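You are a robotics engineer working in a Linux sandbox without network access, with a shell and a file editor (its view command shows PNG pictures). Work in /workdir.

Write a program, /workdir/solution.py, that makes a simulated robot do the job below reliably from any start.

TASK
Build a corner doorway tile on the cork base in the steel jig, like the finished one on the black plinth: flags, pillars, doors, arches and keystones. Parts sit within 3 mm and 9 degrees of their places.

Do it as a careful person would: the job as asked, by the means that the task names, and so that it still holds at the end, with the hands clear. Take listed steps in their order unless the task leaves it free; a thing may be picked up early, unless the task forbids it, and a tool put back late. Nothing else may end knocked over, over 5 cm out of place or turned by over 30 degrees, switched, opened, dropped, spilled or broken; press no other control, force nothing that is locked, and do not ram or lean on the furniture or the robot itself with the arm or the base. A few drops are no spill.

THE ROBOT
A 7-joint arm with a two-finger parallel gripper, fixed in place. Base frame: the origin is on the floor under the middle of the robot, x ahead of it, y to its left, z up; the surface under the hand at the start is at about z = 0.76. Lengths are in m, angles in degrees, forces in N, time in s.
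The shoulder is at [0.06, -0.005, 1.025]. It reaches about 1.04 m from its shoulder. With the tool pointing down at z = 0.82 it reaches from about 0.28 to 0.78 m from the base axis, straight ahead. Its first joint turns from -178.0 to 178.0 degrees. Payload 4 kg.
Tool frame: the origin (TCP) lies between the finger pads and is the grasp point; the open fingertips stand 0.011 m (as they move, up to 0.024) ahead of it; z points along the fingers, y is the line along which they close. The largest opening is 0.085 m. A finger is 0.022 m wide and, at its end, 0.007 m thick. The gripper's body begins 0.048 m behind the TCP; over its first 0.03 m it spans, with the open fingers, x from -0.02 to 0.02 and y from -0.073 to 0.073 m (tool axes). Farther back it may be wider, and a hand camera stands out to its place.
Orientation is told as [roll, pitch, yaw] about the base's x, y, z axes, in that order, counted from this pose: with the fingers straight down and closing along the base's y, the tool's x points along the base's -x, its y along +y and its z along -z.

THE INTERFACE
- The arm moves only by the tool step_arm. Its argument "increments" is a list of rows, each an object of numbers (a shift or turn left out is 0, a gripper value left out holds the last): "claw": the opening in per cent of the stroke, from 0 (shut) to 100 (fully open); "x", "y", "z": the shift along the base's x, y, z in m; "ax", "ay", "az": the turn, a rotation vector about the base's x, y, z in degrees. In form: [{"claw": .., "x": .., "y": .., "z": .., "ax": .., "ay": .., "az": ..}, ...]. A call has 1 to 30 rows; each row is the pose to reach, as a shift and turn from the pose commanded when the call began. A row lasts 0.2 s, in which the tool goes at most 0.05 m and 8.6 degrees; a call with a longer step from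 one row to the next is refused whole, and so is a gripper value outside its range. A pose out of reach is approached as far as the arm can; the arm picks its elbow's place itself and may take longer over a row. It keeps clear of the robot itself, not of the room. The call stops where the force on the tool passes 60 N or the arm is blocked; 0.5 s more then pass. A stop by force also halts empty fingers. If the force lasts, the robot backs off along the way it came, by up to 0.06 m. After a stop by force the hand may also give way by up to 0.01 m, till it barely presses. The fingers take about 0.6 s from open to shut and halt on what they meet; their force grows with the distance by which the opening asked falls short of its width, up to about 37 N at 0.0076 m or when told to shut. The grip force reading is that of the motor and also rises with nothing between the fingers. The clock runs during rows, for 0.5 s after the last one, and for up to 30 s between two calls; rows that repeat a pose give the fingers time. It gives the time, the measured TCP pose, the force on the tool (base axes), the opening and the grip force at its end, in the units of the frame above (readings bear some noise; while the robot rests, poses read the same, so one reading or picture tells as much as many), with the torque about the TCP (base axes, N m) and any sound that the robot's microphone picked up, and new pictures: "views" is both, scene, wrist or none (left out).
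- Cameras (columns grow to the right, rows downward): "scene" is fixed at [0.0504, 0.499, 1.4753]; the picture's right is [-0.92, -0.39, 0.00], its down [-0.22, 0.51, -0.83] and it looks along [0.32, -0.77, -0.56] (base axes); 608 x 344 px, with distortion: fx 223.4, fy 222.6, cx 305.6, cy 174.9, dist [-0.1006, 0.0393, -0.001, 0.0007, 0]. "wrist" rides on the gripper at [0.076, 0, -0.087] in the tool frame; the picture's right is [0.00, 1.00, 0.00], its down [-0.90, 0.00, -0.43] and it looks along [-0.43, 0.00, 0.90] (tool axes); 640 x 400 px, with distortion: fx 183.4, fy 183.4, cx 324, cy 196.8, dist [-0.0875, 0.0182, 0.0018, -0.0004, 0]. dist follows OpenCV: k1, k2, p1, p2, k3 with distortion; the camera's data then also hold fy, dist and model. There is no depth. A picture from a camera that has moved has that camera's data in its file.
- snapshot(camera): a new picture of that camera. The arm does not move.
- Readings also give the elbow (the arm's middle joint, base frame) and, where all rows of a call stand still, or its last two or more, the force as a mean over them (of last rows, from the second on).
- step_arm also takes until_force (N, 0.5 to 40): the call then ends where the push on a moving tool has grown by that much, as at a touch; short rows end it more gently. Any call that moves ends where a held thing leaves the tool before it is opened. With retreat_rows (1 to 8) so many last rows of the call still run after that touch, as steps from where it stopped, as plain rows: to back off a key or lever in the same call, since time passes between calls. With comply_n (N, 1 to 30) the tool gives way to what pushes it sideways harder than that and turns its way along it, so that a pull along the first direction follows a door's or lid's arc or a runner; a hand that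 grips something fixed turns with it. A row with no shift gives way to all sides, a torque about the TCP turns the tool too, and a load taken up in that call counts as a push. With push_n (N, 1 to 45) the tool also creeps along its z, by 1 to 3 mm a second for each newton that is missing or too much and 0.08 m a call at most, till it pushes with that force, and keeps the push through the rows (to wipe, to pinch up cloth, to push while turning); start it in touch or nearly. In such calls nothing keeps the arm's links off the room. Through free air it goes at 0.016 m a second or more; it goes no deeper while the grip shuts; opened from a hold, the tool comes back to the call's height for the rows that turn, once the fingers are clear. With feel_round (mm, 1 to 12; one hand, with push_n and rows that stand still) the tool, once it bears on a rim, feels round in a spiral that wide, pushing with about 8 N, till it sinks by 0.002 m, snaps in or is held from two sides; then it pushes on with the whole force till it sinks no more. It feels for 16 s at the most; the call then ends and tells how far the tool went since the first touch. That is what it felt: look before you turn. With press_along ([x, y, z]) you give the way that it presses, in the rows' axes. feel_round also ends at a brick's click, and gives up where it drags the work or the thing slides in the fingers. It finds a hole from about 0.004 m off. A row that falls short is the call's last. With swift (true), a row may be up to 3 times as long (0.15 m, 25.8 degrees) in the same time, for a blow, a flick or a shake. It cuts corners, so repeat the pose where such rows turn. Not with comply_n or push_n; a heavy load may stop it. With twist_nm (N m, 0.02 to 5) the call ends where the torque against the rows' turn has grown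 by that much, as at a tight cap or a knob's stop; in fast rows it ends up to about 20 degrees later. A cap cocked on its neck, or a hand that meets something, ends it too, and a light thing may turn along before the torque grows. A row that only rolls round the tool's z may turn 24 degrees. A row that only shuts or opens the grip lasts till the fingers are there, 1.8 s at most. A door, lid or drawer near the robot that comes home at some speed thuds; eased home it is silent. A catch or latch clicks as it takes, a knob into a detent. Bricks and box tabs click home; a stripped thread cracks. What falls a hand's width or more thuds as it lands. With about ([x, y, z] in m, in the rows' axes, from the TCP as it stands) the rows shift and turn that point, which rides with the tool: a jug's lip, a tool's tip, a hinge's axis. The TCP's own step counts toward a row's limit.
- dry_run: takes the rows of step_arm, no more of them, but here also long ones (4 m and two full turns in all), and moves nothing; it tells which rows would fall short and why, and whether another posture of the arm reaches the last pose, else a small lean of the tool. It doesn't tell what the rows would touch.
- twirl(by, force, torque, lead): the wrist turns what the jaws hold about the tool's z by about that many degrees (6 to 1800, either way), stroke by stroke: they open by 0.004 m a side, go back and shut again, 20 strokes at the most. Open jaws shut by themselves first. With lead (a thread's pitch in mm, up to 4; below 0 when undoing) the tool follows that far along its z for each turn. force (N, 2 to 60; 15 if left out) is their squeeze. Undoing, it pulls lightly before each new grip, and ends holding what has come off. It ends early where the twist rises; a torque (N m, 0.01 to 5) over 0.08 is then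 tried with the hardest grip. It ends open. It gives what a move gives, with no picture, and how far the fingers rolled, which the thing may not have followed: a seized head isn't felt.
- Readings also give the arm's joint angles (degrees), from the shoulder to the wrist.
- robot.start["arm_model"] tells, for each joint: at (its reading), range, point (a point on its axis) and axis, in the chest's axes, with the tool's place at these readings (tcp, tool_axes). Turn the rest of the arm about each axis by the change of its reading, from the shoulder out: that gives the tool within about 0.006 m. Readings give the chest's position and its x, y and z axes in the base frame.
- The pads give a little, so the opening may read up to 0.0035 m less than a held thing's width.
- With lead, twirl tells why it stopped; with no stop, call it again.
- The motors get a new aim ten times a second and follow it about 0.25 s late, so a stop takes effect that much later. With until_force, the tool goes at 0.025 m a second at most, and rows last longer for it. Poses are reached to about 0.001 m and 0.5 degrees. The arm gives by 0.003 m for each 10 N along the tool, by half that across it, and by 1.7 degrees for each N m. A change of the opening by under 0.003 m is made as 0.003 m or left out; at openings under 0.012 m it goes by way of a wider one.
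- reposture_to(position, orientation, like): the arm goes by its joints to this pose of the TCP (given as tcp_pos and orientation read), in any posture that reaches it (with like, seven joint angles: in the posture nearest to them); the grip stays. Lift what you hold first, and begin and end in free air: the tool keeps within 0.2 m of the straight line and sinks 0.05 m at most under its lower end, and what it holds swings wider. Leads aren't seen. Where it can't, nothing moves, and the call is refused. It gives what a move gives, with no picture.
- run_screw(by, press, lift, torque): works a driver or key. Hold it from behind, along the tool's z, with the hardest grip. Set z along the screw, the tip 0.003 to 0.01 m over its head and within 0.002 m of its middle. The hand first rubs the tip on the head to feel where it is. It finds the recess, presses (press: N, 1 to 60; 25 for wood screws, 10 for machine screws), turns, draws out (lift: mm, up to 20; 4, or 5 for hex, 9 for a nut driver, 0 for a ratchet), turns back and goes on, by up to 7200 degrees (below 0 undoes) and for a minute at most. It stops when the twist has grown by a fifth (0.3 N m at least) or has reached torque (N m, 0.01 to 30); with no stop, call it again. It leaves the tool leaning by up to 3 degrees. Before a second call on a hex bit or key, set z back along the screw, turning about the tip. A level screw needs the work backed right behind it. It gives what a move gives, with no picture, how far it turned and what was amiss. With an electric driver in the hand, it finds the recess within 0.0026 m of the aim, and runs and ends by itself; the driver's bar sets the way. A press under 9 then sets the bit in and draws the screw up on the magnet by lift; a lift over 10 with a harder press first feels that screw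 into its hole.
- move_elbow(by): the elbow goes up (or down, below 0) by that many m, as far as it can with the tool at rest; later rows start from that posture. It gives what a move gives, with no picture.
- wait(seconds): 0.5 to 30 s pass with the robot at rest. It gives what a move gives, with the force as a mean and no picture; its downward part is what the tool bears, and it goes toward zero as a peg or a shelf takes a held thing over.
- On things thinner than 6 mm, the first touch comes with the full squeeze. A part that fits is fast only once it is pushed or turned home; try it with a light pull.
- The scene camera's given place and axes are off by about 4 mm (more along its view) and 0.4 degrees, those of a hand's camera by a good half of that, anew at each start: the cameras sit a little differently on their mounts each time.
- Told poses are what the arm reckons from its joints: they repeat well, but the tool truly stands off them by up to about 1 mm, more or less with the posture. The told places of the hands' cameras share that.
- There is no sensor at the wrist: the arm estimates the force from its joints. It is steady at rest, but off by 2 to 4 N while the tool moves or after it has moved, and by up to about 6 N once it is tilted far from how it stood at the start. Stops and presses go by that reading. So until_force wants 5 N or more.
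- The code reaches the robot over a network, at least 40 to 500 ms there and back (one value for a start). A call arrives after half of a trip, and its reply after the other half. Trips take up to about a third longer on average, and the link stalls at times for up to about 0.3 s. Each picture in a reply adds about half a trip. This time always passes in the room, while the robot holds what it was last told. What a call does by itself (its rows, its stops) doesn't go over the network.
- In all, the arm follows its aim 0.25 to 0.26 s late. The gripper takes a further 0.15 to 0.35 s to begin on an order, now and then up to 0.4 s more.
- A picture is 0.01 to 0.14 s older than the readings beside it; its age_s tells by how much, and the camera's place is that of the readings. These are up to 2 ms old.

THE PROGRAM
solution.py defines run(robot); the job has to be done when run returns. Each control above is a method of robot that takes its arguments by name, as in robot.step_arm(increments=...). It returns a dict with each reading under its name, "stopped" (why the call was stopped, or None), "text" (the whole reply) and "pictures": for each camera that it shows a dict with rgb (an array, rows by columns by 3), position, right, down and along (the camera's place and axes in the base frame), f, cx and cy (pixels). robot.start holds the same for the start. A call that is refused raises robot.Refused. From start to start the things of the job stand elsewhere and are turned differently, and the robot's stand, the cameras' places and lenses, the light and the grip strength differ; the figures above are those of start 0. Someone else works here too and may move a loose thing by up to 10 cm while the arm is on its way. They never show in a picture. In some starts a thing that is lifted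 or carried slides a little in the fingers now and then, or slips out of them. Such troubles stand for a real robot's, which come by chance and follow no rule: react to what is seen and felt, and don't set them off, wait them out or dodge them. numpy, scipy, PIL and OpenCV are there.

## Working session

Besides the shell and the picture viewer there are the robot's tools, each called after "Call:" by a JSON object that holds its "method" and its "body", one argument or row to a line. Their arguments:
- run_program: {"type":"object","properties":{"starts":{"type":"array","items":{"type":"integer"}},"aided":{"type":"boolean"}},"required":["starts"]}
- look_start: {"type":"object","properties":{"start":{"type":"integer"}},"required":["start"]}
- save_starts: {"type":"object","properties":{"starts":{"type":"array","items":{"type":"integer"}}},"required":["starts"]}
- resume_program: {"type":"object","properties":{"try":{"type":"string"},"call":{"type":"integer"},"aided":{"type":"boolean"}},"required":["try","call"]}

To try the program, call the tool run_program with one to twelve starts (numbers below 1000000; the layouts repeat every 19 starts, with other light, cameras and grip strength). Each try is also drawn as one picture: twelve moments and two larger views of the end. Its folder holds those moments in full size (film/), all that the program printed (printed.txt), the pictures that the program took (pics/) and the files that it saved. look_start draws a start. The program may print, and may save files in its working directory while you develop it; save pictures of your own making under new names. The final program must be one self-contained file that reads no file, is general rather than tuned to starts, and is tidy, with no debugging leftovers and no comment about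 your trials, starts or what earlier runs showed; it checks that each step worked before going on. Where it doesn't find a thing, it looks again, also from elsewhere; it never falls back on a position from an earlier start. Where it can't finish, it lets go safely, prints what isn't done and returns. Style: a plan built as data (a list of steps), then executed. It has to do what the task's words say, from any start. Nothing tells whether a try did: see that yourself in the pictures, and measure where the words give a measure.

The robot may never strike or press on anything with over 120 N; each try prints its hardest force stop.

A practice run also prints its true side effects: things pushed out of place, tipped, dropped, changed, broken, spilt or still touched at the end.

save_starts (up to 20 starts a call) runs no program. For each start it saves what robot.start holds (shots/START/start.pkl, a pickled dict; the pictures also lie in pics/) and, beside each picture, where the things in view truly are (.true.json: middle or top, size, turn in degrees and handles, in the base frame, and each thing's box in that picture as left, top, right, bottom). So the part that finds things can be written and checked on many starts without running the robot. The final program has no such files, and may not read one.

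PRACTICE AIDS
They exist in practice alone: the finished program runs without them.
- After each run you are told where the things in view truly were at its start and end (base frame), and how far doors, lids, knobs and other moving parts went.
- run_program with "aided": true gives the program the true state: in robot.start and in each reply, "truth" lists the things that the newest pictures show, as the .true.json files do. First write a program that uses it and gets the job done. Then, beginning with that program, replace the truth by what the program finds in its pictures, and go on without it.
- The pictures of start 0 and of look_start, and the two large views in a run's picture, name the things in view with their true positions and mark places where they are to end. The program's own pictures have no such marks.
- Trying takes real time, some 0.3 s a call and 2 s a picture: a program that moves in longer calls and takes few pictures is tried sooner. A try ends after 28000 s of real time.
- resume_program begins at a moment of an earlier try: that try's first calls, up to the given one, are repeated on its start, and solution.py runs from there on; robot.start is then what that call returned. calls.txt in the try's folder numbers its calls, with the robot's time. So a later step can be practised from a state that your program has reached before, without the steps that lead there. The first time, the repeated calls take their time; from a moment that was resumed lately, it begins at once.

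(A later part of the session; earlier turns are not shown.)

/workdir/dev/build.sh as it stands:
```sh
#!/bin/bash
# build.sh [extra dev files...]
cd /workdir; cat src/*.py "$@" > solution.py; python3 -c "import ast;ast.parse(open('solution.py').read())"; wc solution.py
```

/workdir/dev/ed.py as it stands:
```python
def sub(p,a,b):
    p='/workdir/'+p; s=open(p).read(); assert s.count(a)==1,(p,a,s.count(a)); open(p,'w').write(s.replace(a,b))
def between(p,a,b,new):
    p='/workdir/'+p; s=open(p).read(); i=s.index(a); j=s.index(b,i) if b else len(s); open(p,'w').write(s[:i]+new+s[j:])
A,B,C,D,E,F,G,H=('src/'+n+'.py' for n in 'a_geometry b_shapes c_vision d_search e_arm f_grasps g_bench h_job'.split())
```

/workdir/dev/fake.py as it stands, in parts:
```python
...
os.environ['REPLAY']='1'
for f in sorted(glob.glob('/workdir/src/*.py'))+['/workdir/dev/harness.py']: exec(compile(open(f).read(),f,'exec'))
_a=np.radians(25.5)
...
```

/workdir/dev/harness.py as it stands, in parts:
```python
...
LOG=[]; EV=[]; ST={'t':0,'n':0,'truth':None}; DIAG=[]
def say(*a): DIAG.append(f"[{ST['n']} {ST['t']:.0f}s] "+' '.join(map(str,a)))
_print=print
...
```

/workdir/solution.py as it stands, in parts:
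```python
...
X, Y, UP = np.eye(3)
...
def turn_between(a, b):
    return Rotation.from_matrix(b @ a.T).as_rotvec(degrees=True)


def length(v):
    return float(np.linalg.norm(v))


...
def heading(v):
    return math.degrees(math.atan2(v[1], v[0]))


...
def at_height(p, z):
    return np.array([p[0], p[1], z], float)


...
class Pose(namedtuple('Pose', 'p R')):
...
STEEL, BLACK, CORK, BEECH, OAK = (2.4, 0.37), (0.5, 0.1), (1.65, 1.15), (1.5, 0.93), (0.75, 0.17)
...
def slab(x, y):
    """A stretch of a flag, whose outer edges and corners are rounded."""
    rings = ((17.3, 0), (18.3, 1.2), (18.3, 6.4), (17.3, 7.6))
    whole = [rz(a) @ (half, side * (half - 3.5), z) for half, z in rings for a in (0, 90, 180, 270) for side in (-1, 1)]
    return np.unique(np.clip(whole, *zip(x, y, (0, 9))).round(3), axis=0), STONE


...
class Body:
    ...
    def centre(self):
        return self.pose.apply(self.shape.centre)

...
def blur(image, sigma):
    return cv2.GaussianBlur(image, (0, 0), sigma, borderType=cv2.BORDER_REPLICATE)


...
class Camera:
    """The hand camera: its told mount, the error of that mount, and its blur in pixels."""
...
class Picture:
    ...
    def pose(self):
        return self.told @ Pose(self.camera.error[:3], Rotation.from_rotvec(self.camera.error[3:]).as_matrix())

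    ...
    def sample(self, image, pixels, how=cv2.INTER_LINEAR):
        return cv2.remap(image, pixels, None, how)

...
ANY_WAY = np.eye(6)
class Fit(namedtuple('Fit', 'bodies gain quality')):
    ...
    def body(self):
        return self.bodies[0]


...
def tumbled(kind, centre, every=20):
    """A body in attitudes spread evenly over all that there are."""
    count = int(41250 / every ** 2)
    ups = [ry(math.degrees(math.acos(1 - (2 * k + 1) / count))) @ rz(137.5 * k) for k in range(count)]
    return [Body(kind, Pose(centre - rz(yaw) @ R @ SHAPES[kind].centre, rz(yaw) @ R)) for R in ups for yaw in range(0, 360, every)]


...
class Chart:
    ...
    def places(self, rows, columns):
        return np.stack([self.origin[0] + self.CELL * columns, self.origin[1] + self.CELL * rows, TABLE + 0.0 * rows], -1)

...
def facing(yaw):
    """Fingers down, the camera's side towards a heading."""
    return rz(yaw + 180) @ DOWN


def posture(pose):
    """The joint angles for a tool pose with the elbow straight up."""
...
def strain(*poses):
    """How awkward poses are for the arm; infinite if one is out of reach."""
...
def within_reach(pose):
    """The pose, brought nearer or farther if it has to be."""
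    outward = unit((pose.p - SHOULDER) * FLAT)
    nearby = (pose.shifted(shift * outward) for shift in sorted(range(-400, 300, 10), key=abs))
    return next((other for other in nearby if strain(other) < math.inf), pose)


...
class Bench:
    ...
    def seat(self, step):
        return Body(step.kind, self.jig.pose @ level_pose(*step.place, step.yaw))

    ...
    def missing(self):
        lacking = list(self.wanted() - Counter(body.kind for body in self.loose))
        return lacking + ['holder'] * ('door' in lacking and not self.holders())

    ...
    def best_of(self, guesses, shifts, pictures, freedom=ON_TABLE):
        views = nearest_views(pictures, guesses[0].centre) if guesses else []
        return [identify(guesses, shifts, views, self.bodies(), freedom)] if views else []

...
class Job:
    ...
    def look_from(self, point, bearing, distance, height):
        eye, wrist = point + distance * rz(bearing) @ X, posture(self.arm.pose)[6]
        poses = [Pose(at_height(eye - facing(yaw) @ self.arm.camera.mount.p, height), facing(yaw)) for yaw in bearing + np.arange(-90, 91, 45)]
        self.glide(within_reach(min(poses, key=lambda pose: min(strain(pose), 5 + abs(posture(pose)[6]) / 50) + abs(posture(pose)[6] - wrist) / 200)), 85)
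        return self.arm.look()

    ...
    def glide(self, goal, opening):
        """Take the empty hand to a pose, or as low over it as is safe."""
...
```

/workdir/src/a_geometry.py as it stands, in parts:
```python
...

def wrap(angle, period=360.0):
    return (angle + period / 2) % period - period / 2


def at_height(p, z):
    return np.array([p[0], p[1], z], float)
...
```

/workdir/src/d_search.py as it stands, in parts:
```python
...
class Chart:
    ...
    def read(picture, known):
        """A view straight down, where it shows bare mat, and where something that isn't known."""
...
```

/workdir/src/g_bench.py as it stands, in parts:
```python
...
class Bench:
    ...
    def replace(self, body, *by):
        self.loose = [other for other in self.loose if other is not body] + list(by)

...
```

```bash
cd /workdir && python3 - <<'E'
exec(open('/workdir/dev/ed.py').read())
sub(A,'''def wrap(angle, period=360.0):
    return (angle + period / 2) % period - period / 2


''','')
h=open('dev/harness.py').read()
h=h.replace("def say(*a)","def wrap(angle, period=360.0): return (angle + period / 2) % period - period / 2\ndef say(*a)",1)
open('dev/harness.py','w').write(h)
E
awk 'length>136 && FILENAME !~ /y_pat/ {print FILENAME":"FNR": "$0}' src/*.py
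```

```text
src/b_shapes.py:40:     'holed flag': [slab((-19, -12.8), (-19, 19)), slab((-6.2, 19), (-19, 19)), slab((-12.8, -6.2), (-19, 6.2)), slab((-12.8, -6.2), (12.8, 19))],
src/c_vision.py:47:         self.colour = np.dstack([bright, np.select([glare, green], [bright * STEEL[1] / STEEL[0], -0.4 * bright], rgb[..., 0] - rgb[..., 2])])
src/c_vision.py:104:         self.seen = np.maximum(picture.sample(blur(picture.colour, smoothing) if smoothing > 0.3 else picture.colour, pixels), np.float32([0, -9]))
src/d_search.py:59:             left = cv2.matchTemplate(energy, inside, cv2.TM_CCORR) - 2 * cv2.matchTemplate(seen, drawn, cv2.TM_CCORR) + (drawn ** 2).sum()
src/d_search.py:221:             places.append((score[rows, columns].sum(), self.places(rows, columns).mean(0) + UP * np.average(levels, weights=profile ** 4)))
src/g_bench.py:185:         return [found for kind in self.missing() if kind != 'holder' for found in self.best_of(tumbled(kind, place), shifts, pictures, ANY_WAY)]
src/h_job.py:53:         poses = [Pose(at_height(eye - facing(yaw) @ self.arm.camera.mount.p, height), facing(yaw)) for yaw in bearing + np.arange(-90, 91, 45)]
src/h_job.py:54:         self.glide(within_reach(min(poses, key=lambda pose: min(strain(pose), 5 + abs(posture(pose)[6]) / 50) + abs(posture(pose)[6] - wrist) / 200)), 85)
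src/h_job.py:194:         if found.body.kind != part.kind or length(found.body.centre - part.centre) > 4 or length(turn_between(part.pose.R, found.body.pose.R)) > 8:
src/h_job.py:368:             views = [self.look_from(seat.centre, heading(bench.jig.pose.R[:, 0]) + bearing, 70, seat.centre[2] + 70) for bearing in (-90, 0)]
src/h_job.py:393:         parts = sorted((body for body in bench.loose if body.kind == step.kind), key=lambda body: length(body.centre - bench.jig.centre))
```

```bash
cd /workdir && python3 - <<'E'
exec(open('/workdir/dev/ed.py').read())
sub(B,"""slab((-6.2, 19), (-19, 19)), slab((-12.8, -6.2), (-19, 6.2)),""","""slab((-6.2, 19), (-19, 19)),
                   slab((-12.8, -6.2), (-19, 6.2)),""")
sub(C,"""        self.colour = np.dstack([bright, np.select([glare, green], [bright * STEEL[1] / STEEL[0], -0.4 * bright], rgb[..., 0] - rgb[..., 2])])
""","""        warm = np.select([glare, green], [bright * STEEL[1] / STEEL[0], -0.4 * bright], rgb[..., 0] - rgb[..., 2])
        self.colour = np.dstack([bright, warm])
""")
sub(C,"""        self.seen = np.maximum(picture.sample(blur(picture.colour, smoothing) if smoothing > 0.3 else picture.colour, pixels), np.float32([0, -9]))
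""","""        colour = blur(picture.colour, smoothing) if smoothing > 0.3 else picture.colour
        self.seen = np.maximum(picture.sample(colour, pixels), np.float32([0, -9]))
""")
sub(D,"""            left = cv2.matchTemplate(energy, inside, cv2.TM_CCORR) - 2 * cv2.matchTemplate(seen, drawn, cv2.TM_CCORR) + (drawn ** 2).sum()
""","""            likeness = cv2.matchTemplate(seen, drawn, cv2.TM_CCORR)
            left = cv2.matchTemplate(energy, inside, cv2.TM_CCORR) - 2 * likeness + (drawn ** 2).sum()
""")
sub(D,"""            places.append((score[rows, columns].sum(), self.places(rows, columns).mean(0) + UP * np.average(levels, weights=profile ** 4)))
""","""            middle = self.places(rows, columns).mean(0) + UP * np.average(levels, weights=profile ** 4)
            places.append((score[rows, columns].sum(), middle))
""")
sub(G,"""        return [found for kind in self.missing() if kind != 'holder' for found in self.best_of(tumbled(kind, place), shifts, pictures, ANY_WAY)]""",
"""        kinds = [kind for kind in self.missing() if kind != 'holder']
        return [found for kind in kinds for found in self.best_of(tumbled(kind, place), shifts, pictures, ANY_WAY)]""")
sub(H,"""        poses = [Pose(at_height(eye - facing(yaw) @ self.arm.camera.mount.p, height), facing(yaw)) for yaw in bearing + np.arange(-90, 91, 45)]
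        self.glide(within_reach(min(poses, key=lambda pose: min(strain(pose), 5 + abs(posture(pose)[6]) / 50) + abs(posture(pose)[6] - wrist) / 200)), 85)
""","""
        def effort(pose):
            roll = posture(pose)[6]
            return min(strain(pose), 5 + abs(roll) / 50) + abs(roll - wrist) / 200

        poses = [Pose(at_height(eye - R @ Camera.mount.p, height), R) for R in map(facing, bearing + np.arange(-90, 91, 45))]
        self.glide(within_reach(min(poses, key=effort)), 85)
""")
sub(H,"""        if found.body.kind != part.kind or length(found.body.centre - part.centre) > 4 or length(turn_between(part.pose.R, found.body.pose.R)) > 8:
""","""        shift, twist = length(found.body.centre - part.centre), length(turn_between(part.pose.R, found.body.pose.R))
        if found.body.kind != part.kind or shift > 4 or twist > 8:
""")
sub(H,"""            views = [self.look_from(seat.centre, heading(bench.jig.pose.R[:, 0]) + bearing, 70, seat.centre[2] + 70) for bearing in (-90, 0)]
""","""            ahead = heading(bench.jig.pose.R[:, 0])
            views = [self.look_from(seat.centre, ahead + bearing, 70, seat.centre[2] + 70) for bearing in (-90, 0)]
""")
sub(H,"""        parts = sorted((body for body in bench.loose if body.kind == step.kind), key=lambda body: length(body.centre - bench.jig.centre))
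""","""        parts = [body for body in bench.loose if body.kind == step.kind]
        parts.sort(key=lambda body: length(body.centre - bench.jig.centre))
""")
E
dev/build.sh && python3 -c "import runpy;runpy.run_path('solution.py')" && echo loads; diff -r src_bak6 src | grep -c '^[<>]'; grep -n "wrap(" solution.py
```

```text
 1830 10535 98741 solution.py
loads
40
```

Call:
{"method": "run_program", "body": {
  "starts": [412,413,414,415,416,417,418,419,420,421,422,423]
}}

```text
start 412: the program ran to its end; ended at 823 s after 469 calls; force stops 0; side effects: none; picture: runs/030_start412/film.png
truly, at the start (base frame, m): holed floor flag middle [0.355, -0.527, 0.764], turned 88.0 degrees; holed floor flag middle [0.338, -0.788, 0.764], turned 71.0 degrees; holed floor flag middle [0.224, -0.547, 0.764], turned -56.0 degrees; plain floor flag middle [0.377, -0.616, 0.764], turned -58.0 degrees; corner pillar middle [0.138, -0.578, 0.798], turned -58.0 degrees; door jamb middle [0.362, -0.703, 0.788], turned 145.0 degrees; door jamb middle [0.086, -0.522, 0.788], turned -101.0 degrees; plank door middle [0.073, -0.632, 0.795], turned -169.0 degrees; plank door middle [0.065, -0.59, 0.795], turned -169.0 degrees; stone arch middle [0.285, -0.543, 0.774], turned -87.0 degrees; stone arch middle [-0.011, -0.535, 0.774], turned -99.0 degrees; ochre keystone middle [0.065, -0.707, 0.768], turned 126.0 degrees; ochre keystone middle [0.432, -0.539, 0.768], turned 167.0 degrees; steel tile jig middle [0.22, -0.675, 0.777], turned 180.0 degrees
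truly, at the end (base frame, m): holed floor flag middle [0.202, -0.693, 0.776], turned 92.0 degrees; holed floor flag middle [0.24, -0.692, 0.776], turned -179.0 degrees; holed floor flag middle [0.239, -0.654, 0.776], turned -88.0 degrees; plain floor flag middle [0.201, -0.655, 0.776], turned -178.0 degrees; corner pillar middle [0.25, -0.701, 0.819], turned -178.0 degrees; door jamb middle [0.193, -0.703, 0.809], turned -179.0 degrees; door jamb middle [0.248, -0.644, 0.809], turned 96.0 degrees; plank door middle [0.222, -0.702, 0.811], turned -177.0 degrees; plank door middle [0.25, -0.673, 0.811], turned -89.0 degrees; stone arch middle [0.249, -0.665, 0.843], turned 93.0 degrees; stone arch middle [0.214, -0.702, 0.843], turned -178.0 degrees; ochre keystone middle [0.222, -0.702, 0.853], turned -178.0 degrees; ochre keystone middle [0.249, -0.673, 0.853], turned 92.0 degrees; steel tile jig middle [0.22, -0.674, 0.777], turned -178.0 degrees; slotted parts holder middle [0.069, -0.611, 0.769], turned -169.0 degrees; rough plaster cast middle [0.2, -0.81, 0.766], turned 180.0 degrees
second jamb: stopped in row 20: the held thing left the tool; the commanded pose is now the measured one
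The tile is built.

start 413: the program ran to its end; ended at 1059 s after 579 calls; force stops 0; side effects: none; picture: runs/030_start413/film.png
truly, at the start (base frame, m): holed floor flag middle [0.44, -0.659, 0.764], turned 74.0 degrees; holed floor flag middle [0.427, -0.448, 0.764], turned 171.0 degrees; holed floor flag middle [0.349, -0.413, 0.764], turned 56.0 degrees; plain floor flag middle [0.346, -0.511, 0.764], turned -7.0 degrees; corner pillar middle [0.321, -0.594, 0.798], turned -81.0 degrees; door jamb middle [0.201, -0.361, 0.788], turned -36.0 degrees; door jamb middle [0.178, -0.411, 0.788], turned -3.0 degrees; plank door middle [-0.044, -0.543, 0.795], turned -159.0 degrees; plank door middle [-0.058, -0.504, 0.795], turned -159.0 degrees; stone arch middle [0.053, -0.469, 0.774], turned -1.0 degrees; stone arch middle [-0.047, -0.388, 0.774], turned 14.0 degrees; ochre keystone middle [0.231, -0.42, 0.768], turned 24.0 degrees; ochre keystone middle [0.504, -0.404, 0.768], turned 86.0 degrees; slotted parts holder middle [-0.051, -0.524, 0.769], turned -159.0 degrees; steel tile jig middle [0.22, -0.525, 0.777], turned 180.0 degrees; rough plaster cast middle [0.2, -0.66, 0.766], turned 180.0 degrees
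truly, at the end (base frame, m): holed floor flag middle [0.239, -0.544, 0.776], turned -180.0 degrees; holed floor flag middle [0.239, -0.506, 0.776], turned -91.0 degrees; holed floor flag middle [0.201, -0.544, 0.776], turned 90.0 degrees; plain floor flag middle [0.201, -0.506, 0.776], turned 180.0 degrees; corner pillar middle [0.249, -0.553, 0.819], turned 179.0 degrees; door jamb middle [0.249, -0.496, 0.809], turned 91.0 degrees; door jamb middle [0.192, -0.553, 0.809], turned -179.0 degrees; plank door middle [0.249, -0.525, 0.811], turned -90.0 degrees; stone arch middle [0.212, -0.554, 0.843], turned 180.0 degrees; stone arch middle [0.249, -0.517, 0.843], turned 90.0 degrees; ochre keystone middle [0.249, -0.525, 0.853], turned 90.0 degrees; ochre keystone middle [0.221, -0.553, 0.853], turned -180.0 degrees; steel tile jig middle [0.22, -0.525, 0.777], turned 180.0 degrees; rough plaster cast middle [0.2, -0.66, 0.766], turned 180.0 degrees; slotted parts holder middle [-0.051, -0.523, 0.769], turned -159.0 degrees; stirring rod middle [0.125, -0.715, 0.763], turned -90.0 degrees
first keystone: stopped in row 7: the held thing left the tool; the commanded pose is now the measured one
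second keystone: stopped in row 13: the held thing left the tool; the commanded pose is now the measured one
The tile is built.

start 414: the program ran to its end; ended at 803 s after 423 calls; force stops 0; side effects: none; picture: runs/030_start414/film.png
truly, at the start (base frame, m): holed floor flag middle [0.505, -0.21, 0.764], turned 98.0 degrees; holed floor flag middle [0.419, -0.297, 0.764], turned 66.0 degrees; holed floor flag middle [0.715, -0.256, 0.764], turned -35.0 degrees; plain floor flag middle [0.557, -0.114, 0.764], turned -15.0 degrees; corner pillar middle [0.582, -0.254, 0.798], turned -73.0 degrees; door jamb middle [0.605, -0.217, 0.788], turned 49.0 degrees; door jamb middle [0.356, -0.363, 0.788], turned 6.0 degrees; plank door middle [0.329, -0.511, 0.795], turned -116.0 degrees; plank door middle [0.291, -0.492, 0.795], turned -116.0 degrees; stone arch middle [0.33, -0.415, 0.774], turned -40.0 degrees; stone arch middle [0.434, -0.504, 0.774], turned 27.0 degrees; ochre keystone middle [0.463, -0.441, 0.768], turned -77.0 degrees; ochre keystone middle [0.666, -0.289, 0.768], turned -135.0 degrees; slotted parts holder middle [0.31, -0.501, 0.769], turned -116.0 degrees; steel tile jig middle [0.527, -0.357, 0.777], turned -135.0 degrees; rough plaster cast middle [0.608, -0.467, 0.766], turned -135.0 degrees
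truly, at the end (base frame, m): holed floor flag middle [0.527, -0.33, 0.776], turned -45.0 degrees; holed floor flag middle [0.527, -0.384, 0.776], turned 135.0 degrees; holed floor flag middle [0.554, -0.357, 0.776], turned -135.0 degrees; plain floor flag middle [0.5, -0.357, 0.776], turned -135.0 degrees; corner pillar middle [0.567, -0.357, 0.819], turned -135.0 degrees; door jamb middle [0.527, -0.398, 0.809], turned -135.0 degrees; door jamb middle [0.527, -0.317, 0.809], turned 135.0 degrees; plank door middle [0.547, -0.378, 0.811], turned -135.0 degrees; stone arch middle [0.541, -0.332, 0.843], turned 134.0 degrees; stone arch middle [0.542, -0.383, 0.843], turned -135.0 degrees; ochre keystone middle [0.547, -0.337, 0.853], turned -45.0 degrees; ochre keystone middle [0.548, -0.378, 0.853], turned -135.0 degrees; steel tile jig middle [0.527, -0.357, 0.777], turned -135.0 degrees; rough plaster cast middle [0.608, -0.467, 0.766], turned -135.0 degrees; slotted parts holder middle [0.31, -0.501, 0.769], turned -116.0 degrees; stirring rod middle [0.594, -0.559, 0.763], turned -45.0 degrees
The tile is built.

start 415: the program ran to its end; ended at 925 s after 505 calls; force stops 0; side effects: none; picture: runs/030_start415/film.png
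truly, at the start (base frame, m): holed floor flag middle [0.236, -0.418, 0.764], turned -4.0 degrees; holed floor flag middle [0.377, -0.661, 0.764], turned -118.0 degrees; holed floor flag middle [0.471, -0.657, 0.764], turned 69.0 degrees; plain floor flag middle [0.394, -0.417, 0.764], turned -26.0 degrees; corner pillar middle [0.126, -0.469, 0.798], turned -109.0 degrees; door jamb middle [-0.115, -0.44, 0.788], turned 53.0 degrees; door jamb middle [0.076, -0.649, 0.788], turned -40.0 degrees; plank door middle [-0.057, -0.581, 0.795], turned -170.0 degrees; plank door middle [-0.065, -0.54, 0.795], turned -170.0 degrees; stone arch middle [0.342, -0.483, 0.774], turned -148.0 degrees; stone arch middle [0.056, -0.466, 0.774], turned -144.0 degrees; ochre keystone middle [0.421, -0.604, 0.768], turned 122.0 degrees; ochre keystone middle [0.467, -0.41, 0.768], turned 8.0 degrees; slotted parts holder middle [-0.061, -0.56, 0.769], turned -170.0 degrees; single doorway tile middle [-0.125, -0.68, 0.789], turned -180.0 degrees; grey floor tile middle [-0.21, -0.68, 0.764], turned -175.0 degrees
truly, at the end (base frame, m): holed floor flag middle [0.201, -0.594, 0.776], turned 90.0 degrees; holed floor flag middle [0.239, -0.556, 0.776], turned -90.0 degrees; holed floor flag middle [0.239, -0.594, 0.776], turned 179.0 degrees; plain floor flag middle [0.201, -0.556, 0.776], turned 180.0 degrees; corner pillar middle [0.249, -0.603, 0.819], turned -180.0 degrees; door jamb middle [0.249, -0.546, 0.809], turned 90.0 degrees; door jamb middle [0.192, -0.603, 0.809], turned 180.0 degrees; plank door middle [0.249, -0.574, 0.811], turned -90.0 degrees; stone arch middle [0.213, -0.603, 0.843], turned 180.0 degrees; stone arch middle [0.249, -0.567, 0.843], turned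 90.0 degrees; ochre keystone middle [0.249, -0.575, 0.853], turned 90.0 degrees; ochre keystone middle [0.22, -0.604, 0.854], turned 0.0 degrees; steel tile jig middle [0.22, -0.575, 0.777], turned -180.0 degrees; rough plaster cast middle [0.2, -0.71, 0.766], turned -180.0 degrees; stirring rod middle [0.125, -0.765, 0.763], turned -90.0 degrees; slotted parts holder middle [-0.061, -0.56, 0.769], turned -170.0 degrees
second jamb: the second jamb does not sit right
The tile is built.

start 416: the program ran to its end; ended at 777 s after 454 calls; force stops 0; side effects: none; picture: runs/030_start416/film.png
truly, at the start (base frame, m): holed floor flag middle [0.407, -0.36, 0.764], turned -29.0 degrees; holed floor flag middle [0.443, -0.604, 0.764], turned 70.0 degrees; holed floor flag middle [0.203, -0.34, 0.764], turned 77.0 degrees; plain floor flag middle [0.397, -0.457, 0.764], turned -87.0 degrees; corner pillar middle [0.008, -0.345, 0.798], turned -83.0 degrees; door jamb middle [0.406, -0.294, 0.788], turned 78.0 degrees; door jamb middle [0.423, -0.506, 0.788], turned 46.0 degrees; plank door middle [0.074, -0.489, 0.795], turned -176.0 degrees; plank door middle [0.071, -0.447, 0.795], turned -176.0 degrees; stone arch middle [0.164, -0.428, 0.774], turned -99.0 degrees; stone arch middle [-0.011, -0.41, 0.774], turned 15.0 degrees; ochre keystone middle [0.336, -0.339, 0.768], turned 56.0 degrees; ochre keystone middle [0.468, -0.409, 0.768], turned 29.0 degrees; finished sample tile middle [0.575, -0.455, 0.818], turned 180.0 degrees; steel tile jig middle [0.27, -0.475, 0.777], turned 180.0 degrees; rough plaster cast middle [0.25, -0.61, 0.766], turned 180.0 degrees
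truly, at the end (base frame, m): holed floor flag middle [0.289, -0.456, 0.776], turned -90.0 degrees; holed floor flag middle [0.289, -0.494, 0.776], turned -180.0 degrees; holed floor flag middle [0.25, -0.494, 0.776], turned 90.0 degrees; plain floor flag middle [0.25, -0.456, 0.776], turned 180.0 degrees; corner pillar middle [0.298, -0.504, 0.819], turned -180.0 degrees; door jamb middle [0.299, -0.447, 0.809], turned 90.0 degrees; door jamb middle [0.241, -0.504, 0.809], turned 179.0 degrees; plank door middle [0.269, -0.504, 0.811], turned 180.0 degrees; stone arch middle [0.261, -0.504, 0.843], turned 180.0 degrees; stone arch middle [0.299, -0.468, 0.843], turned 90.0 degrees; ochre keystone middle [0.269, -0.503, 0.853], turned 0.0 degrees; ochre keystone middle [0.299, -0.476, 0.853], turned -91.0 degrees; steel tile jig middle [0.27, -0.475, 0.777], turned 180.0 degrees; slotted parts holder middle [0.072, -0.468, 0.769], turned -176.0 degrees; rough plaster cast middle [0.25, -0.61, 0.766], turned 180.0 degrees; stirring rod middle [0.175, -0.665, 0.763], turned -90.0 degrees
inner flag: stopped in row 8: the held thing left the tool; the commanded pose is now the measured one
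inner flag: the plain flag is not in the fingers as it should be
The tile is built.

start 417: the program ran to its end; ended at 720 s after 412 calls; force stops 0; side effects: none; picture: runs/030_start417/film.png
truly, at the start (base frame, m): holed floor flag middle [0.672, -0.185, 0.764], turned -41.0 degrees; holed floor flag middle [0.644, -0.072, 0.764], turned 93.0 degrees; holed floor flag middle [0.404, -0.313, 0.764], turned -112.0 degrees; plain floor flag middle [0.786, -0.13, 0.764], turned -62.0 degrees; corner pillar middle [0.326, -0.371, 0.798], turned 21.0 degrees; door jamb middle [0.26, -0.391, 0.788], turned 5.0 degrees; door jamb middle [0.646, -0.251, 0.788], turned -74.0 degrees; plank door middle [0.314, -0.272, 0.795], turned -127.0 degrees; plank door middle [0.28, -0.246, 0.795], turned -127.0 degrees; stone arch middle [0.219, -0.347, 0.774], turned 126.0 degrees; stone arch middle [0.384, -0.4, 0.774], turned 23.0 degrees; ochre keystone middle [0.527, -0.088, 0.768], turned -63.0 degrees; ochre keystone middle [0.584, -0.109, 0.768], turned 41.0 degrees; slotted parts holder middle [0.297, -0.259, 0.769], turned -127.0 degrees; single doorway tile middle [0.357, -0.534, 0.789], turned -135.0 degrees; steel tile jig middle [0.527, -0.216, 0.777], turned -135.0 degrees
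truly, at the end (base frame, m): holed floor flag middle [0.527, -0.189, 0.776], turned -45.0 degrees; holed floor flag middle [0.554, -0.216, 0.776], turned -135.0 degrees; holed floor flag middle [0.527, -0.243, 0.776], turned 135.0 degrees; plain floor flag middle [0.5, -0.216, 0.776], turned -135.0 degrees; corner pillar middle [0.567, -0.216, 0.819], turned -134.0 degrees; door jamb middle [0.527, -0.256, 0.809], turned -135.0 degrees; door jamb middle [0.527, -0.175, 0.809], turned 135.0 degrees; plank door middle [0.547, -0.237, 0.811], turned -135.0 degrees; plank door middle [0.547, -0.196, 0.811], turned -45.0 degrees; stone arch middle [0.541, -0.19, 0.843], turned 135.0 degrees; stone arch middle [0.541, -0.242, 0.843], turned -135.0 degrees; ochre keystone middle [0.547, -0.196, 0.853], turned -45.0 degrees; ochre keystone middle [0.547, -0.236, 0.853], turned 45.0 degrees; steel tile jig middle [0.527, -0.216, 0.777], turned -135.0 degrees; slotted parts holder middle [0.297, -0.259, 0.769], turned -126.0 degrees; rough plaster cast middle [0.608, -0.325, 0.766], turned -135.0 degrees
The tile is built.

start 418: the program ran to its end; ended at 675 s after 410 calls; force stops 0; side effects: none; picture: runs/030_start418/film.png
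truly, at the start (base frame, m): holed floor flag middle [0.737, -0.218, 0.764], turned -71.0 degrees; holed floor flag middle [0.372, -0.244, 0.764], turned 50.0 degrees; holed floor flag middle [0.651, -0.204, 0.764], turned -179.0 degrees; plain floor flag middle [0.445, -0.176, 0.764], turned -29.0 degrees; corner pillar middle [0.288, -0.418, 0.798], turned 59.0 degrees; door jamb middle [0.421, -0.369, 0.788], turned -46.0 degrees; door jamb middle [0.315, -0.385, 0.788], turned 18.0 degrees; plank door middle [0.38, -0.479, 0.795], turned -174.0 degrees; plank door middle [0.375, -0.437, 0.795], turned -174.0 degrees; stone arch middle [0.625, -0.089, 0.774], turned 121.0 degrees; stone arch middle [0.259, -0.355, 0.774], turned 82.0 degrees; ochre keystone middle [0.591, -0.175, 0.768], turned -66.0 degrees; ochre keystone middle [0.665, -0.317, 0.768], turned -60.0 degrees; steel tile jig middle [0.527, -0.286, 0.777], turned -135.0 degrees; finished sample tile middle [0.728, -0.056, 0.818], turned -135.0 degrees
truly, at the end (base frame, m): holed floor flag middle [0.553, -0.287, 0.776], turned -135.0 degrees; holed floor flag middle [0.526, -0.259, 0.776], turned -45.0 degrees; holed floor flag middle [0.527, -0.314, 0.776], turned 134.0 degrees; plain floor flag middle [0.5, -0.287, 0.776], turned -135.0 degrees; corner pillar middle [0.567, -0.286, 0.819], turned -135.0 degrees; door jamb middle [0.527, -0.327, 0.809], turned -135.0 degrees; door jamb middle [0.527, -0.246, 0.809], turned 134.0 degrees; plank door middle [0.547, -0.266, 0.811], turned 135.0 degrees; plank door middle [0.548, -0.306, 0.811], turned -135.0 degrees; stone arch middle [0.541, -0.261, 0.843], turned 135.0 degrees; stone arch middle [0.542, -0.312, 0.843], turned -135.0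 degrees; ochre keystone middle [0.548, -0.307, 0.853], turned 45.0 degrees; ochre keystone middle [0.547, -0.267, 0.853], turned 135.0 degrees; steel tile jig middle [0.527, -0.286, 0.777], turned -135.0 degrees; rough plaster cast middle [0.608, -0.396, 0.766], turned -135.0 degrees; slotted parts holder middle [0.378, -0.458, 0.769], turned -175.0 degrees
The tile is built.

start 419: the program ran to its end; ended at 668 s after 423 calls; force stops 0; side effects: none; picture: runs/030_start419/film.png
truly, at the start (base frame, m): holed floor flag middle [0.533, -0.145, 0.764], turned -102.0 degrees; holed floor flag middle [0.419, -0.241, 0.764], turned -73.0 degrees; holed floor flag middle [0.676, -0.164, 0.764], turned 103.0 degrees; plain floor flag middle [0.58, -0.022, 0.764], turned -27.0 degrees; corner pillar middle [0.47, -0.165, 0.798], turned 75.0 degrees; door jamb middle [0.294, -0.296, 0.788], turned -108.0 degrees; door jamb middle [0.308, -0.529, 0.788], turned -168.0 degrees; plank door middle [0.378, -0.427, 0.795], turned -137.0 degrees; plank door middle [0.349, -0.397, 0.795], turned -137.0 degrees; stone arch middle [0.439, -0.362, 0.774], turned 77.0 degrees; stone arch middle [0.219, -0.414, 0.774], turned 62.0 degrees; ochre keystone middle [0.574, -0.095, 0.768], turned -175.0 degrees; ochre keystone middle [0.356, -0.293, 0.768], turned 81.0 degrees; slotted parts holder middle [0.363, -0.412, 0.769], turned -137.0 degrees; single doorway tile middle [0.357, -0.605, 0.789], turned -135.0 degrees; grey floor tile middle [0.297, -0.665, 0.764], turned -130.0 degrees
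truly, at the end (base frame, m): holed floor flag middle [0.527, -0.259, 0.776], turned -45.0 degrees; holed floor flag middle [0.527, -0.313, 0.776], turned 135.0 degrees; holed floor flag middle [0.554, -0.286, 0.776], turned -136.0 degrees; plain floor flag middle [0.5, -0.287, 0.776], turned -135.0 degrees; corner pillar middle [0.567, -0.286, 0.819], turned -135.0 degrees; door jamb middle [0.527, -0.327, 0.809], turned -135.0 degrees; door jamb middle [0.527, -0.246, 0.809], turned 135.0 degrees; plank door middle [0.547, -0.266, 0.811], turned -45.0 degrees; stone arch middle [0.541, -0.312, 0.843], turned -134.0 degrees; stone arch middle [0.541, -0.26, 0.843], turned 135.0 degrees; ochre keystone middle [0.547, -0.266, 0.853], turned 135.0 degrees; ochre keystone middle [0.547, -0.306, 0.853], turned 45.0 degrees; steel tile jig middle [0.527, -0.286, 0.777], turned -135.0 degrees; slotted parts holder middle [0.363, -0.412, 0.769], turned -137.0 degrees; rough plaster cast middle [0.608, -0.396, 0.766], turned -135.0 degrees; stirring rod middle [0.594, -0.488, 0.763], turned -45.0 degrees
second arch: the arch is not where it was
The tile is built.

start 420: the program ran to its end; ended at 818 s after 376 calls; force stops 0; side effects: none; picture: runs/030_start420/film.png
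truly, at the start (base frame, m): holed floor flag middle [0.356, -0.612, 0.764], turned 57.0 degrees; holed floor flag middle [0.206, -0.648, 0.764], turned -4.0 degrees; holed floor flag middle [0.294, -0.479, 0.764], turned -90.0 degrees; plain floor flag middle [0.132, -0.408, 0.764], turned -107.0 degrees; corner pillar middle [-0.186, -0.417, 0.798], turned -101.0 degrees; door jamb middle [0.013, -0.539, 0.788], turned -44.0 degrees; door jamb middle [0.224, -0.527, 0.788], turned -150.0 degrees; plank door middle [-0.104, -0.505, 0.795], turned 172.0 degrees; plank door middle [-0.098, -0.464, 0.795], turned 172.0 degrees; stone arch middle [0.001, -0.398, 0.774], turned -46.0 degrees; stone arch middle [0.068, -0.392, 0.774], turned 116.0 degrees; ochre keystone middle [0.215, -0.588, 0.768], turned 110.0 degrees; ochre keystone middle [0.298, -0.552, 0.768], turned -63.0 degrees; finished sample tile middle [0.425, -0.505, 0.818], turned 180.0 degrees
truly, at the end (base frame, m): holed floor flag middle [0.139, -0.544, 0.776], turned 178.0 degrees; holed floor flag middle [0.101, -0.545, 0.776], turned 89.0 degrees; holed floor flag middle [0.139, -0.506, 0.776], turned -90.0 degrees; plain floor flag middle [0.101, -0.506, 0.776], turned -179.0 degrees; corner pillar middle [0.149, -0.554, 0.819], turned -180.0 degrees; door jamb middle [0.149, -0.497, 0.809], turned 90.0 degrees; door jamb middle [0.092, -0.554, 0.809], turned -180.0 degrees; plank door middle [0.12, -0.554, 0.811], turned -180.0 degrees; stone arch middle [0.149, -0.518, 0.843], turned 90.0 degrees; stone arch middle [0.112, -0.554, 0.843], turned 180.0 degrees; ochre keystone middle [0.12, -0.554, 0.853], turned 180.0 degrees; ochre keystone middle [0.15, -0.526, 0.853], turned -90.0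 degrees; steel tile jig middle [0.12, -0.525, 0.777], turned -180.0 degrees; rough plaster cast middle [0.1, -0.66, 0.766], turned 180.0 degrees; slotted parts holder middle [-0.101, -0.484, 0.769], turned 173.0 degrees; stirring rod middle [0.025, -0.715, 0.763], turned -90.0 degrees
The tile is built.

start 421: the program ran to its end; ended at 820 s after 458 calls; force stops 0; side effects: none; picture: runs/030_start421/film.png
truly, at the start (base frame, m): holed floor flag middle [0.556, -0.18, 0.764], turned 38.0 degrees; holed floor flag middle [0.464, -0.203, 0.764], turned -60.0 degrees; holed floor flag middle [0.299, -0.276, 0.764], turned -88.0 degrees; plain floor flag middle [0.606, -0.252, 0.764], turned -3.0 degrees; corner pillar middle [0.405, -0.16, 0.798], turned 176.0 degrees; door jamb middle [0.147, -0.41, 0.788], turned -73.0 degrees; door jamb middle [0.225, -0.288, 0.788], turned -95.0 degrees; plank door middle [0.228, -0.477, 0.795], turned -155.0 degrees; plank door middle [0.21, -0.439, 0.795], turned -155.0 degrees; stone arch middle [0.503, -0.083, 0.774], turned 19.0 degrees; stone arch middle [0.322, -0.399, 0.774], turned -126.0 degrees; ochre keystone middle [0.231, -0.366, 0.768], turned 165.0 degrees; ochre keystone middle [0.649, -0.209, 0.768], turned 130.0 degrees; finished sample tile middle [0.622, -0.092, 0.818], turned -135.0 degrees; steel tile jig middle [0.421, -0.322, 0.777], turned -135.0 degrees; rough plaster cast middle [0.502, -0.431, 0.766], turned -135.0 degrees
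truly, at the end (base frame, m): holed floor flag middle [0.447, -0.322, 0.776], turned -135.0 degrees; holed floor flag middle [0.421, -0.348, 0.776], turned 135.0 degrees; holed floor flag middle [0.421, -0.295, 0.776], turned -45.0 degrees; plain floor flag middle [0.394, -0.321, 0.776], turned -135.0 degrees; corner pillar middle [0.461, -0.322, 0.819], turned -135.0 degrees; door jamb middle [0.421, -0.281, 0.809], turned 134.0 degrees; door jamb middle [0.42, -0.362, 0.809], turned -135.0 degrees; plank door middle [0.44, -0.302, 0.811], turned -45.0 degrees; stone arch middle [0.435, -0.296, 0.843], turned 135.0 degrees; stone arch middle [0.435, -0.348, 0.843], turned -135.0 degrees; ochre keystone middle [0.441, -0.342, 0.853], turned -134.0 degrees; ochre keystone middle [0.441, -0.302, 0.853], turned 135.0 degrees; steel tile jig middle [0.421, -0.322, 0.777], turned -135.0 degrees; rough plaster cast middle [0.502, -0.431, 0.766], turned -135.0 degrees; slotted parts holder middle [0.219, -0.458, 0.769], turned -155.0 degrees; stirring rod middle [0.488, -0.523, 0.763], turned -45.0 degrees
The tile is built.

start 422: the program ran to its end; ended at 810 s after 453 calls; force stops 0; side effects: none; picture: runs/030_start422/film.png
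truly, at the start (base frame, m): holed floor flag middle [0.724, -0.259, 0.764], turned 5.0 degrees; holed floor flag middle [0.644, -0.203, 0.764], turned 178.0 degrees; holed floor flag middle [0.572, -0.166, 0.764], turned -5.0 degrees; plain floor flag middle [0.577, -0.081, 0.764], turned -119.0 degrees; corner pillar middle [0.499, -0.15, 0.798], turned 147.0 degrees; door jamb middle [0.315, -0.291, 0.788], turned 86.0 degrees; door jamb middle [0.284, -0.527, 0.788], turned -62.0 degrees; plank door middle [0.348, -0.452, 0.795], turned -110.0 degrees; plank door middle [0.309, -0.437, 0.795], turned -110.0 degrees; stone arch middle [0.215, -0.499, 0.774], turned 147.0 degrees; stone arch middle [0.245, -0.381, 0.774], turned -91.0 degrees; ochre keystone middle [0.386, -0.204, 0.768], turned -109.0 degrees; ochre keystone middle [0.642, -0.359, 0.768], turned 33.0 degrees; slotted parts holder middle [0.328, -0.445, 0.769], turned -110.0 degrees; steel tile jig middle [0.492, -0.322, 0.777], turned -135.0 degrees; single doorway tile middle [0.322, -0.64, 0.789], turned -135.0 degrees
truly, at the end (base frame, m): holed floor flag middle [0.492, -0.349, 0.776], turned 135.0 degrees; holed floor flag middle [0.492, -0.295, 0.776], turned -43.0 degrees; holed floor flag middle [0.518, -0.322, 0.776], turned -135.0 degrees; plain floor flag middle [0.465, -0.321, 0.776], turned -135.0 degrees; corner pillar middle [0.532, -0.322, 0.819], turned -135.0 degrees; door jamb middle [0.492, -0.362, 0.809], turned -136.0 degrees; door jamb middle [0.492, -0.281, 0.809], turned 135.0 degrees; plank door middle [0.512, -0.343, 0.811], turned -135.0 degrees; plank door middle [0.512, -0.301, 0.811], turned -45.0 degrees; stone arch middle [0.506, -0.296, 0.843], turned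 134.0 degrees; stone arch middle [0.506, -0.348, 0.843], turned -135.0 degrees; ochre keystone middle [0.512, -0.302, 0.853], turned -46.0 degrees; ochre keystone middle [0.512, -0.342, 0.853], turned 45.0 degrees; steel tile jig middle [0.492, -0.322, 0.777], turned -135.0 degrees; slotted parts holder middle [0.328, -0.444, 0.769], turned -110.0 degrees; rough plaster cast middle [0.573, -0.431, 0.766], turned -135.0 degrees
first door: the first door does not sit right
The tile is built.

start 423: the program ran to its end; ended at 1049 s after 501 calls; force stops 0; side effects: none; picture: runs/030_start423/film.png
truly, at the start (base frame, m): holed floor flag middle [0.457, -0.651, 0.764], turned -7.0 degrees; holed floor flag middle [0.361, -0.643, 0.764], turned -161.0 degrees; holed floor flag middle [0.382, -0.435, 0.764], turned -99.0 degrees; plain floor flag middle [0.424, -0.56, 0.764], turned -107.0 degrees; corner pillar middle [0.01, -0.405, 0.798], turned -155.0 degrees; door jamb middle [-0.101, -0.361, 0.788], turned -178.0 degrees; door jamb middle [0.122, -0.375, 0.788], turned -70.0 degrees; plank door middle [0.046, -0.51, 0.795], turned 144.0 degrees; plank door middle [0.071, -0.477, 0.795], turned 144.0 degrees; stone arch middle [0.231, -0.401, 0.774], turned 163.0 degrees; stone arch middle [0.07, -0.378, 0.774], turned -102.0 degrees; ochre keystone middle [0.16, -0.414, 0.768], turned 76.0 degrees; ochre keystone middle [0.478, -0.592, 0.768], turned -136.0 degrees; steel tile jig middle [0.27, -0.525, 0.777], turned 180.0 degrees; slotted parts holder middle [0.058, -0.494, 0.769], turned 144.0 degrees; rough plaster cast middle [0.25, -0.66, 0.766], turned 180.0 degrees
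truly, at the end (base frame, m): holed floor flag middle [0.289, -0.544, 0.776], turned 180.0 degrees; holed floor flag middle [0.289, -0.506, 0.776], turned -91.0 degrees; holed floor flag middle [0.251, -0.544, 0.776], turned 90.0 degrees; plain floor flag middle [0.251, -0.506, 0.776], turned -180.0 degrees; corner pillar middle [0.298, -0.554, 0.819], turned 179.0 degrees; door jamb middle [0.298, -0.496, 0.809], turned 89.0 degrees; door jamb middle [0.241, -0.553, 0.809], turned -180.0 degrees; plank door middle [0.299, -0.525, 0.811], turned 90.0 degrees; stone arch middle [0.262, -0.553, 0.843], turned 180.0 degrees; stone arch middle [0.299, -0.517, 0.843], turned 90.0 degrees; ochre keystone middle [0.27, -0.554, 0.853], turned 180.0 degrees; ochre keystone middle [0.299, -0.525, 0.853], turned 90.0 degrees; steel tile jig middle [0.27, -0.525, 0.777], turned 180.0 degrees; rough plaster cast middle [0.25, -0.66, 0.766], turned 180.0 degrees; slotted parts holder middle [0.058, -0.494, 0.769], turned 144.0 degrees; stirring rod middle [0.175, -0.715, 0.763], turned -90.0 degrees
first arch: a loose part has moved
The tile is built.
```

```bash
cd /workdir && ls runs/030_start413 runs/030_start413/film | head -40
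```

```text
runs/030_start413:
calls.txt
film
film.png
pics
printed.txt
solution.py

runs/030_start413/film:
00_0s.png
01_41s.png
02_64s.png
03_140s.png
04_178s.png
05_249s.png
06_334s.png
07_471s.png
08_586s.png
09_811s.png
10_952s.png
11_1059s.png
```

View /workdir/runs/030_start413/film.png

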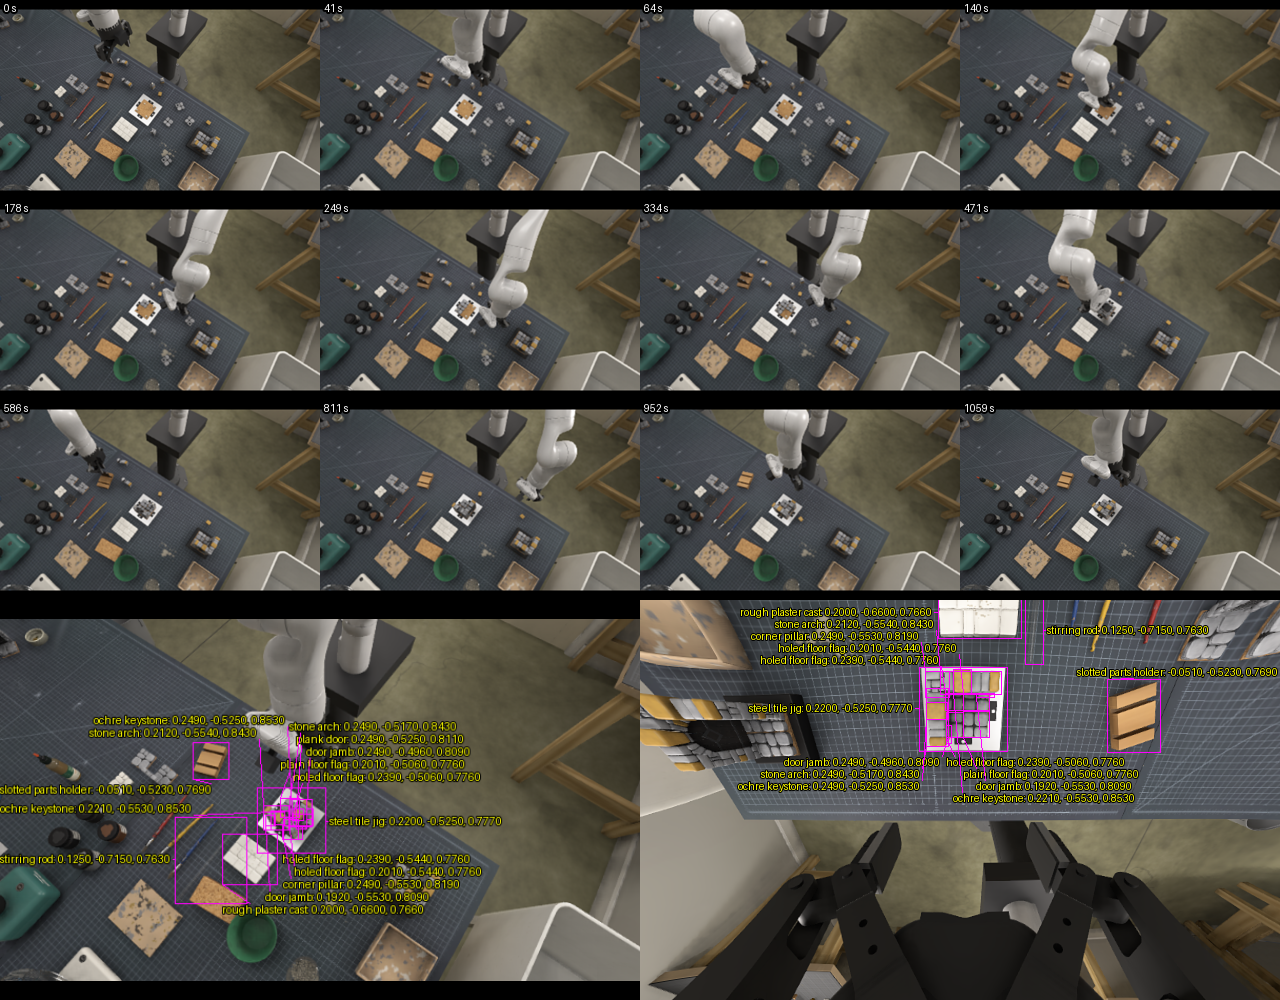

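```bash
cd /workdir && ls runs/030_start413/pics | tail -12; cat runs/030_start413/pics/$(ls runs/030_start413/pics | grep json | tail -1) | head -30
cat > dev/ends.py <<'E'
import sys,glob,json,cv2,numpy as np,runpy,os
# montage of the final review views of each run
runs=sys.argv[2:]; rows=[]
for d in runs:
    ps=sorted(glob.glob(d+'/pics/*wrist.png'),key=lambda p:int(os.path.basename(p).split('_')[0]))[-5:-1]
    ims=[cv2.resize(cv2.imread(p)[0:260,194:454],(200,200),interpolation=cv2.INTER_AREA) for p in ps]
    row=np.hstack(ims); cv2.putText(row,d.split('start')[-1],(3,14),0,0.55,(0,255,255),2); rows.append(row)
if len(rows)%2: rows.append(rows[0]*0)
h=len(rows)//2
cv2.imwrite(sys.argv[1],np.hstack([np.vstack(rows[:h]),np.vstack(rows[h:])]))
E
python3 dev/ends.py pics/ends030.png runs/030_start4*
```

```text
618_wrist.json
618_wrist.png
620_wrist.json
620_wrist.png
622_wrist.json
622_wrist.png
624_wrist.json
624_wrist.png
626_wrist.json
626_wrist.png
628_wrist.json
628_wrist.png
{"position": [0.2188, -0.5261, 1.0669], "right": [-1.0, 0.0028, -0.0025], "down": [0.0015, 0.904, 0.4277], "along": [0.0035, 0.4277, -0.904], "f": 183.4, "cx": 324.0, "cy": 196.8, "fy": 183.4, "dist": [-0.0875, 0.0182, 0.0018, -0.0004, 0], "model": "radial", "age_s": 0.021}
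```

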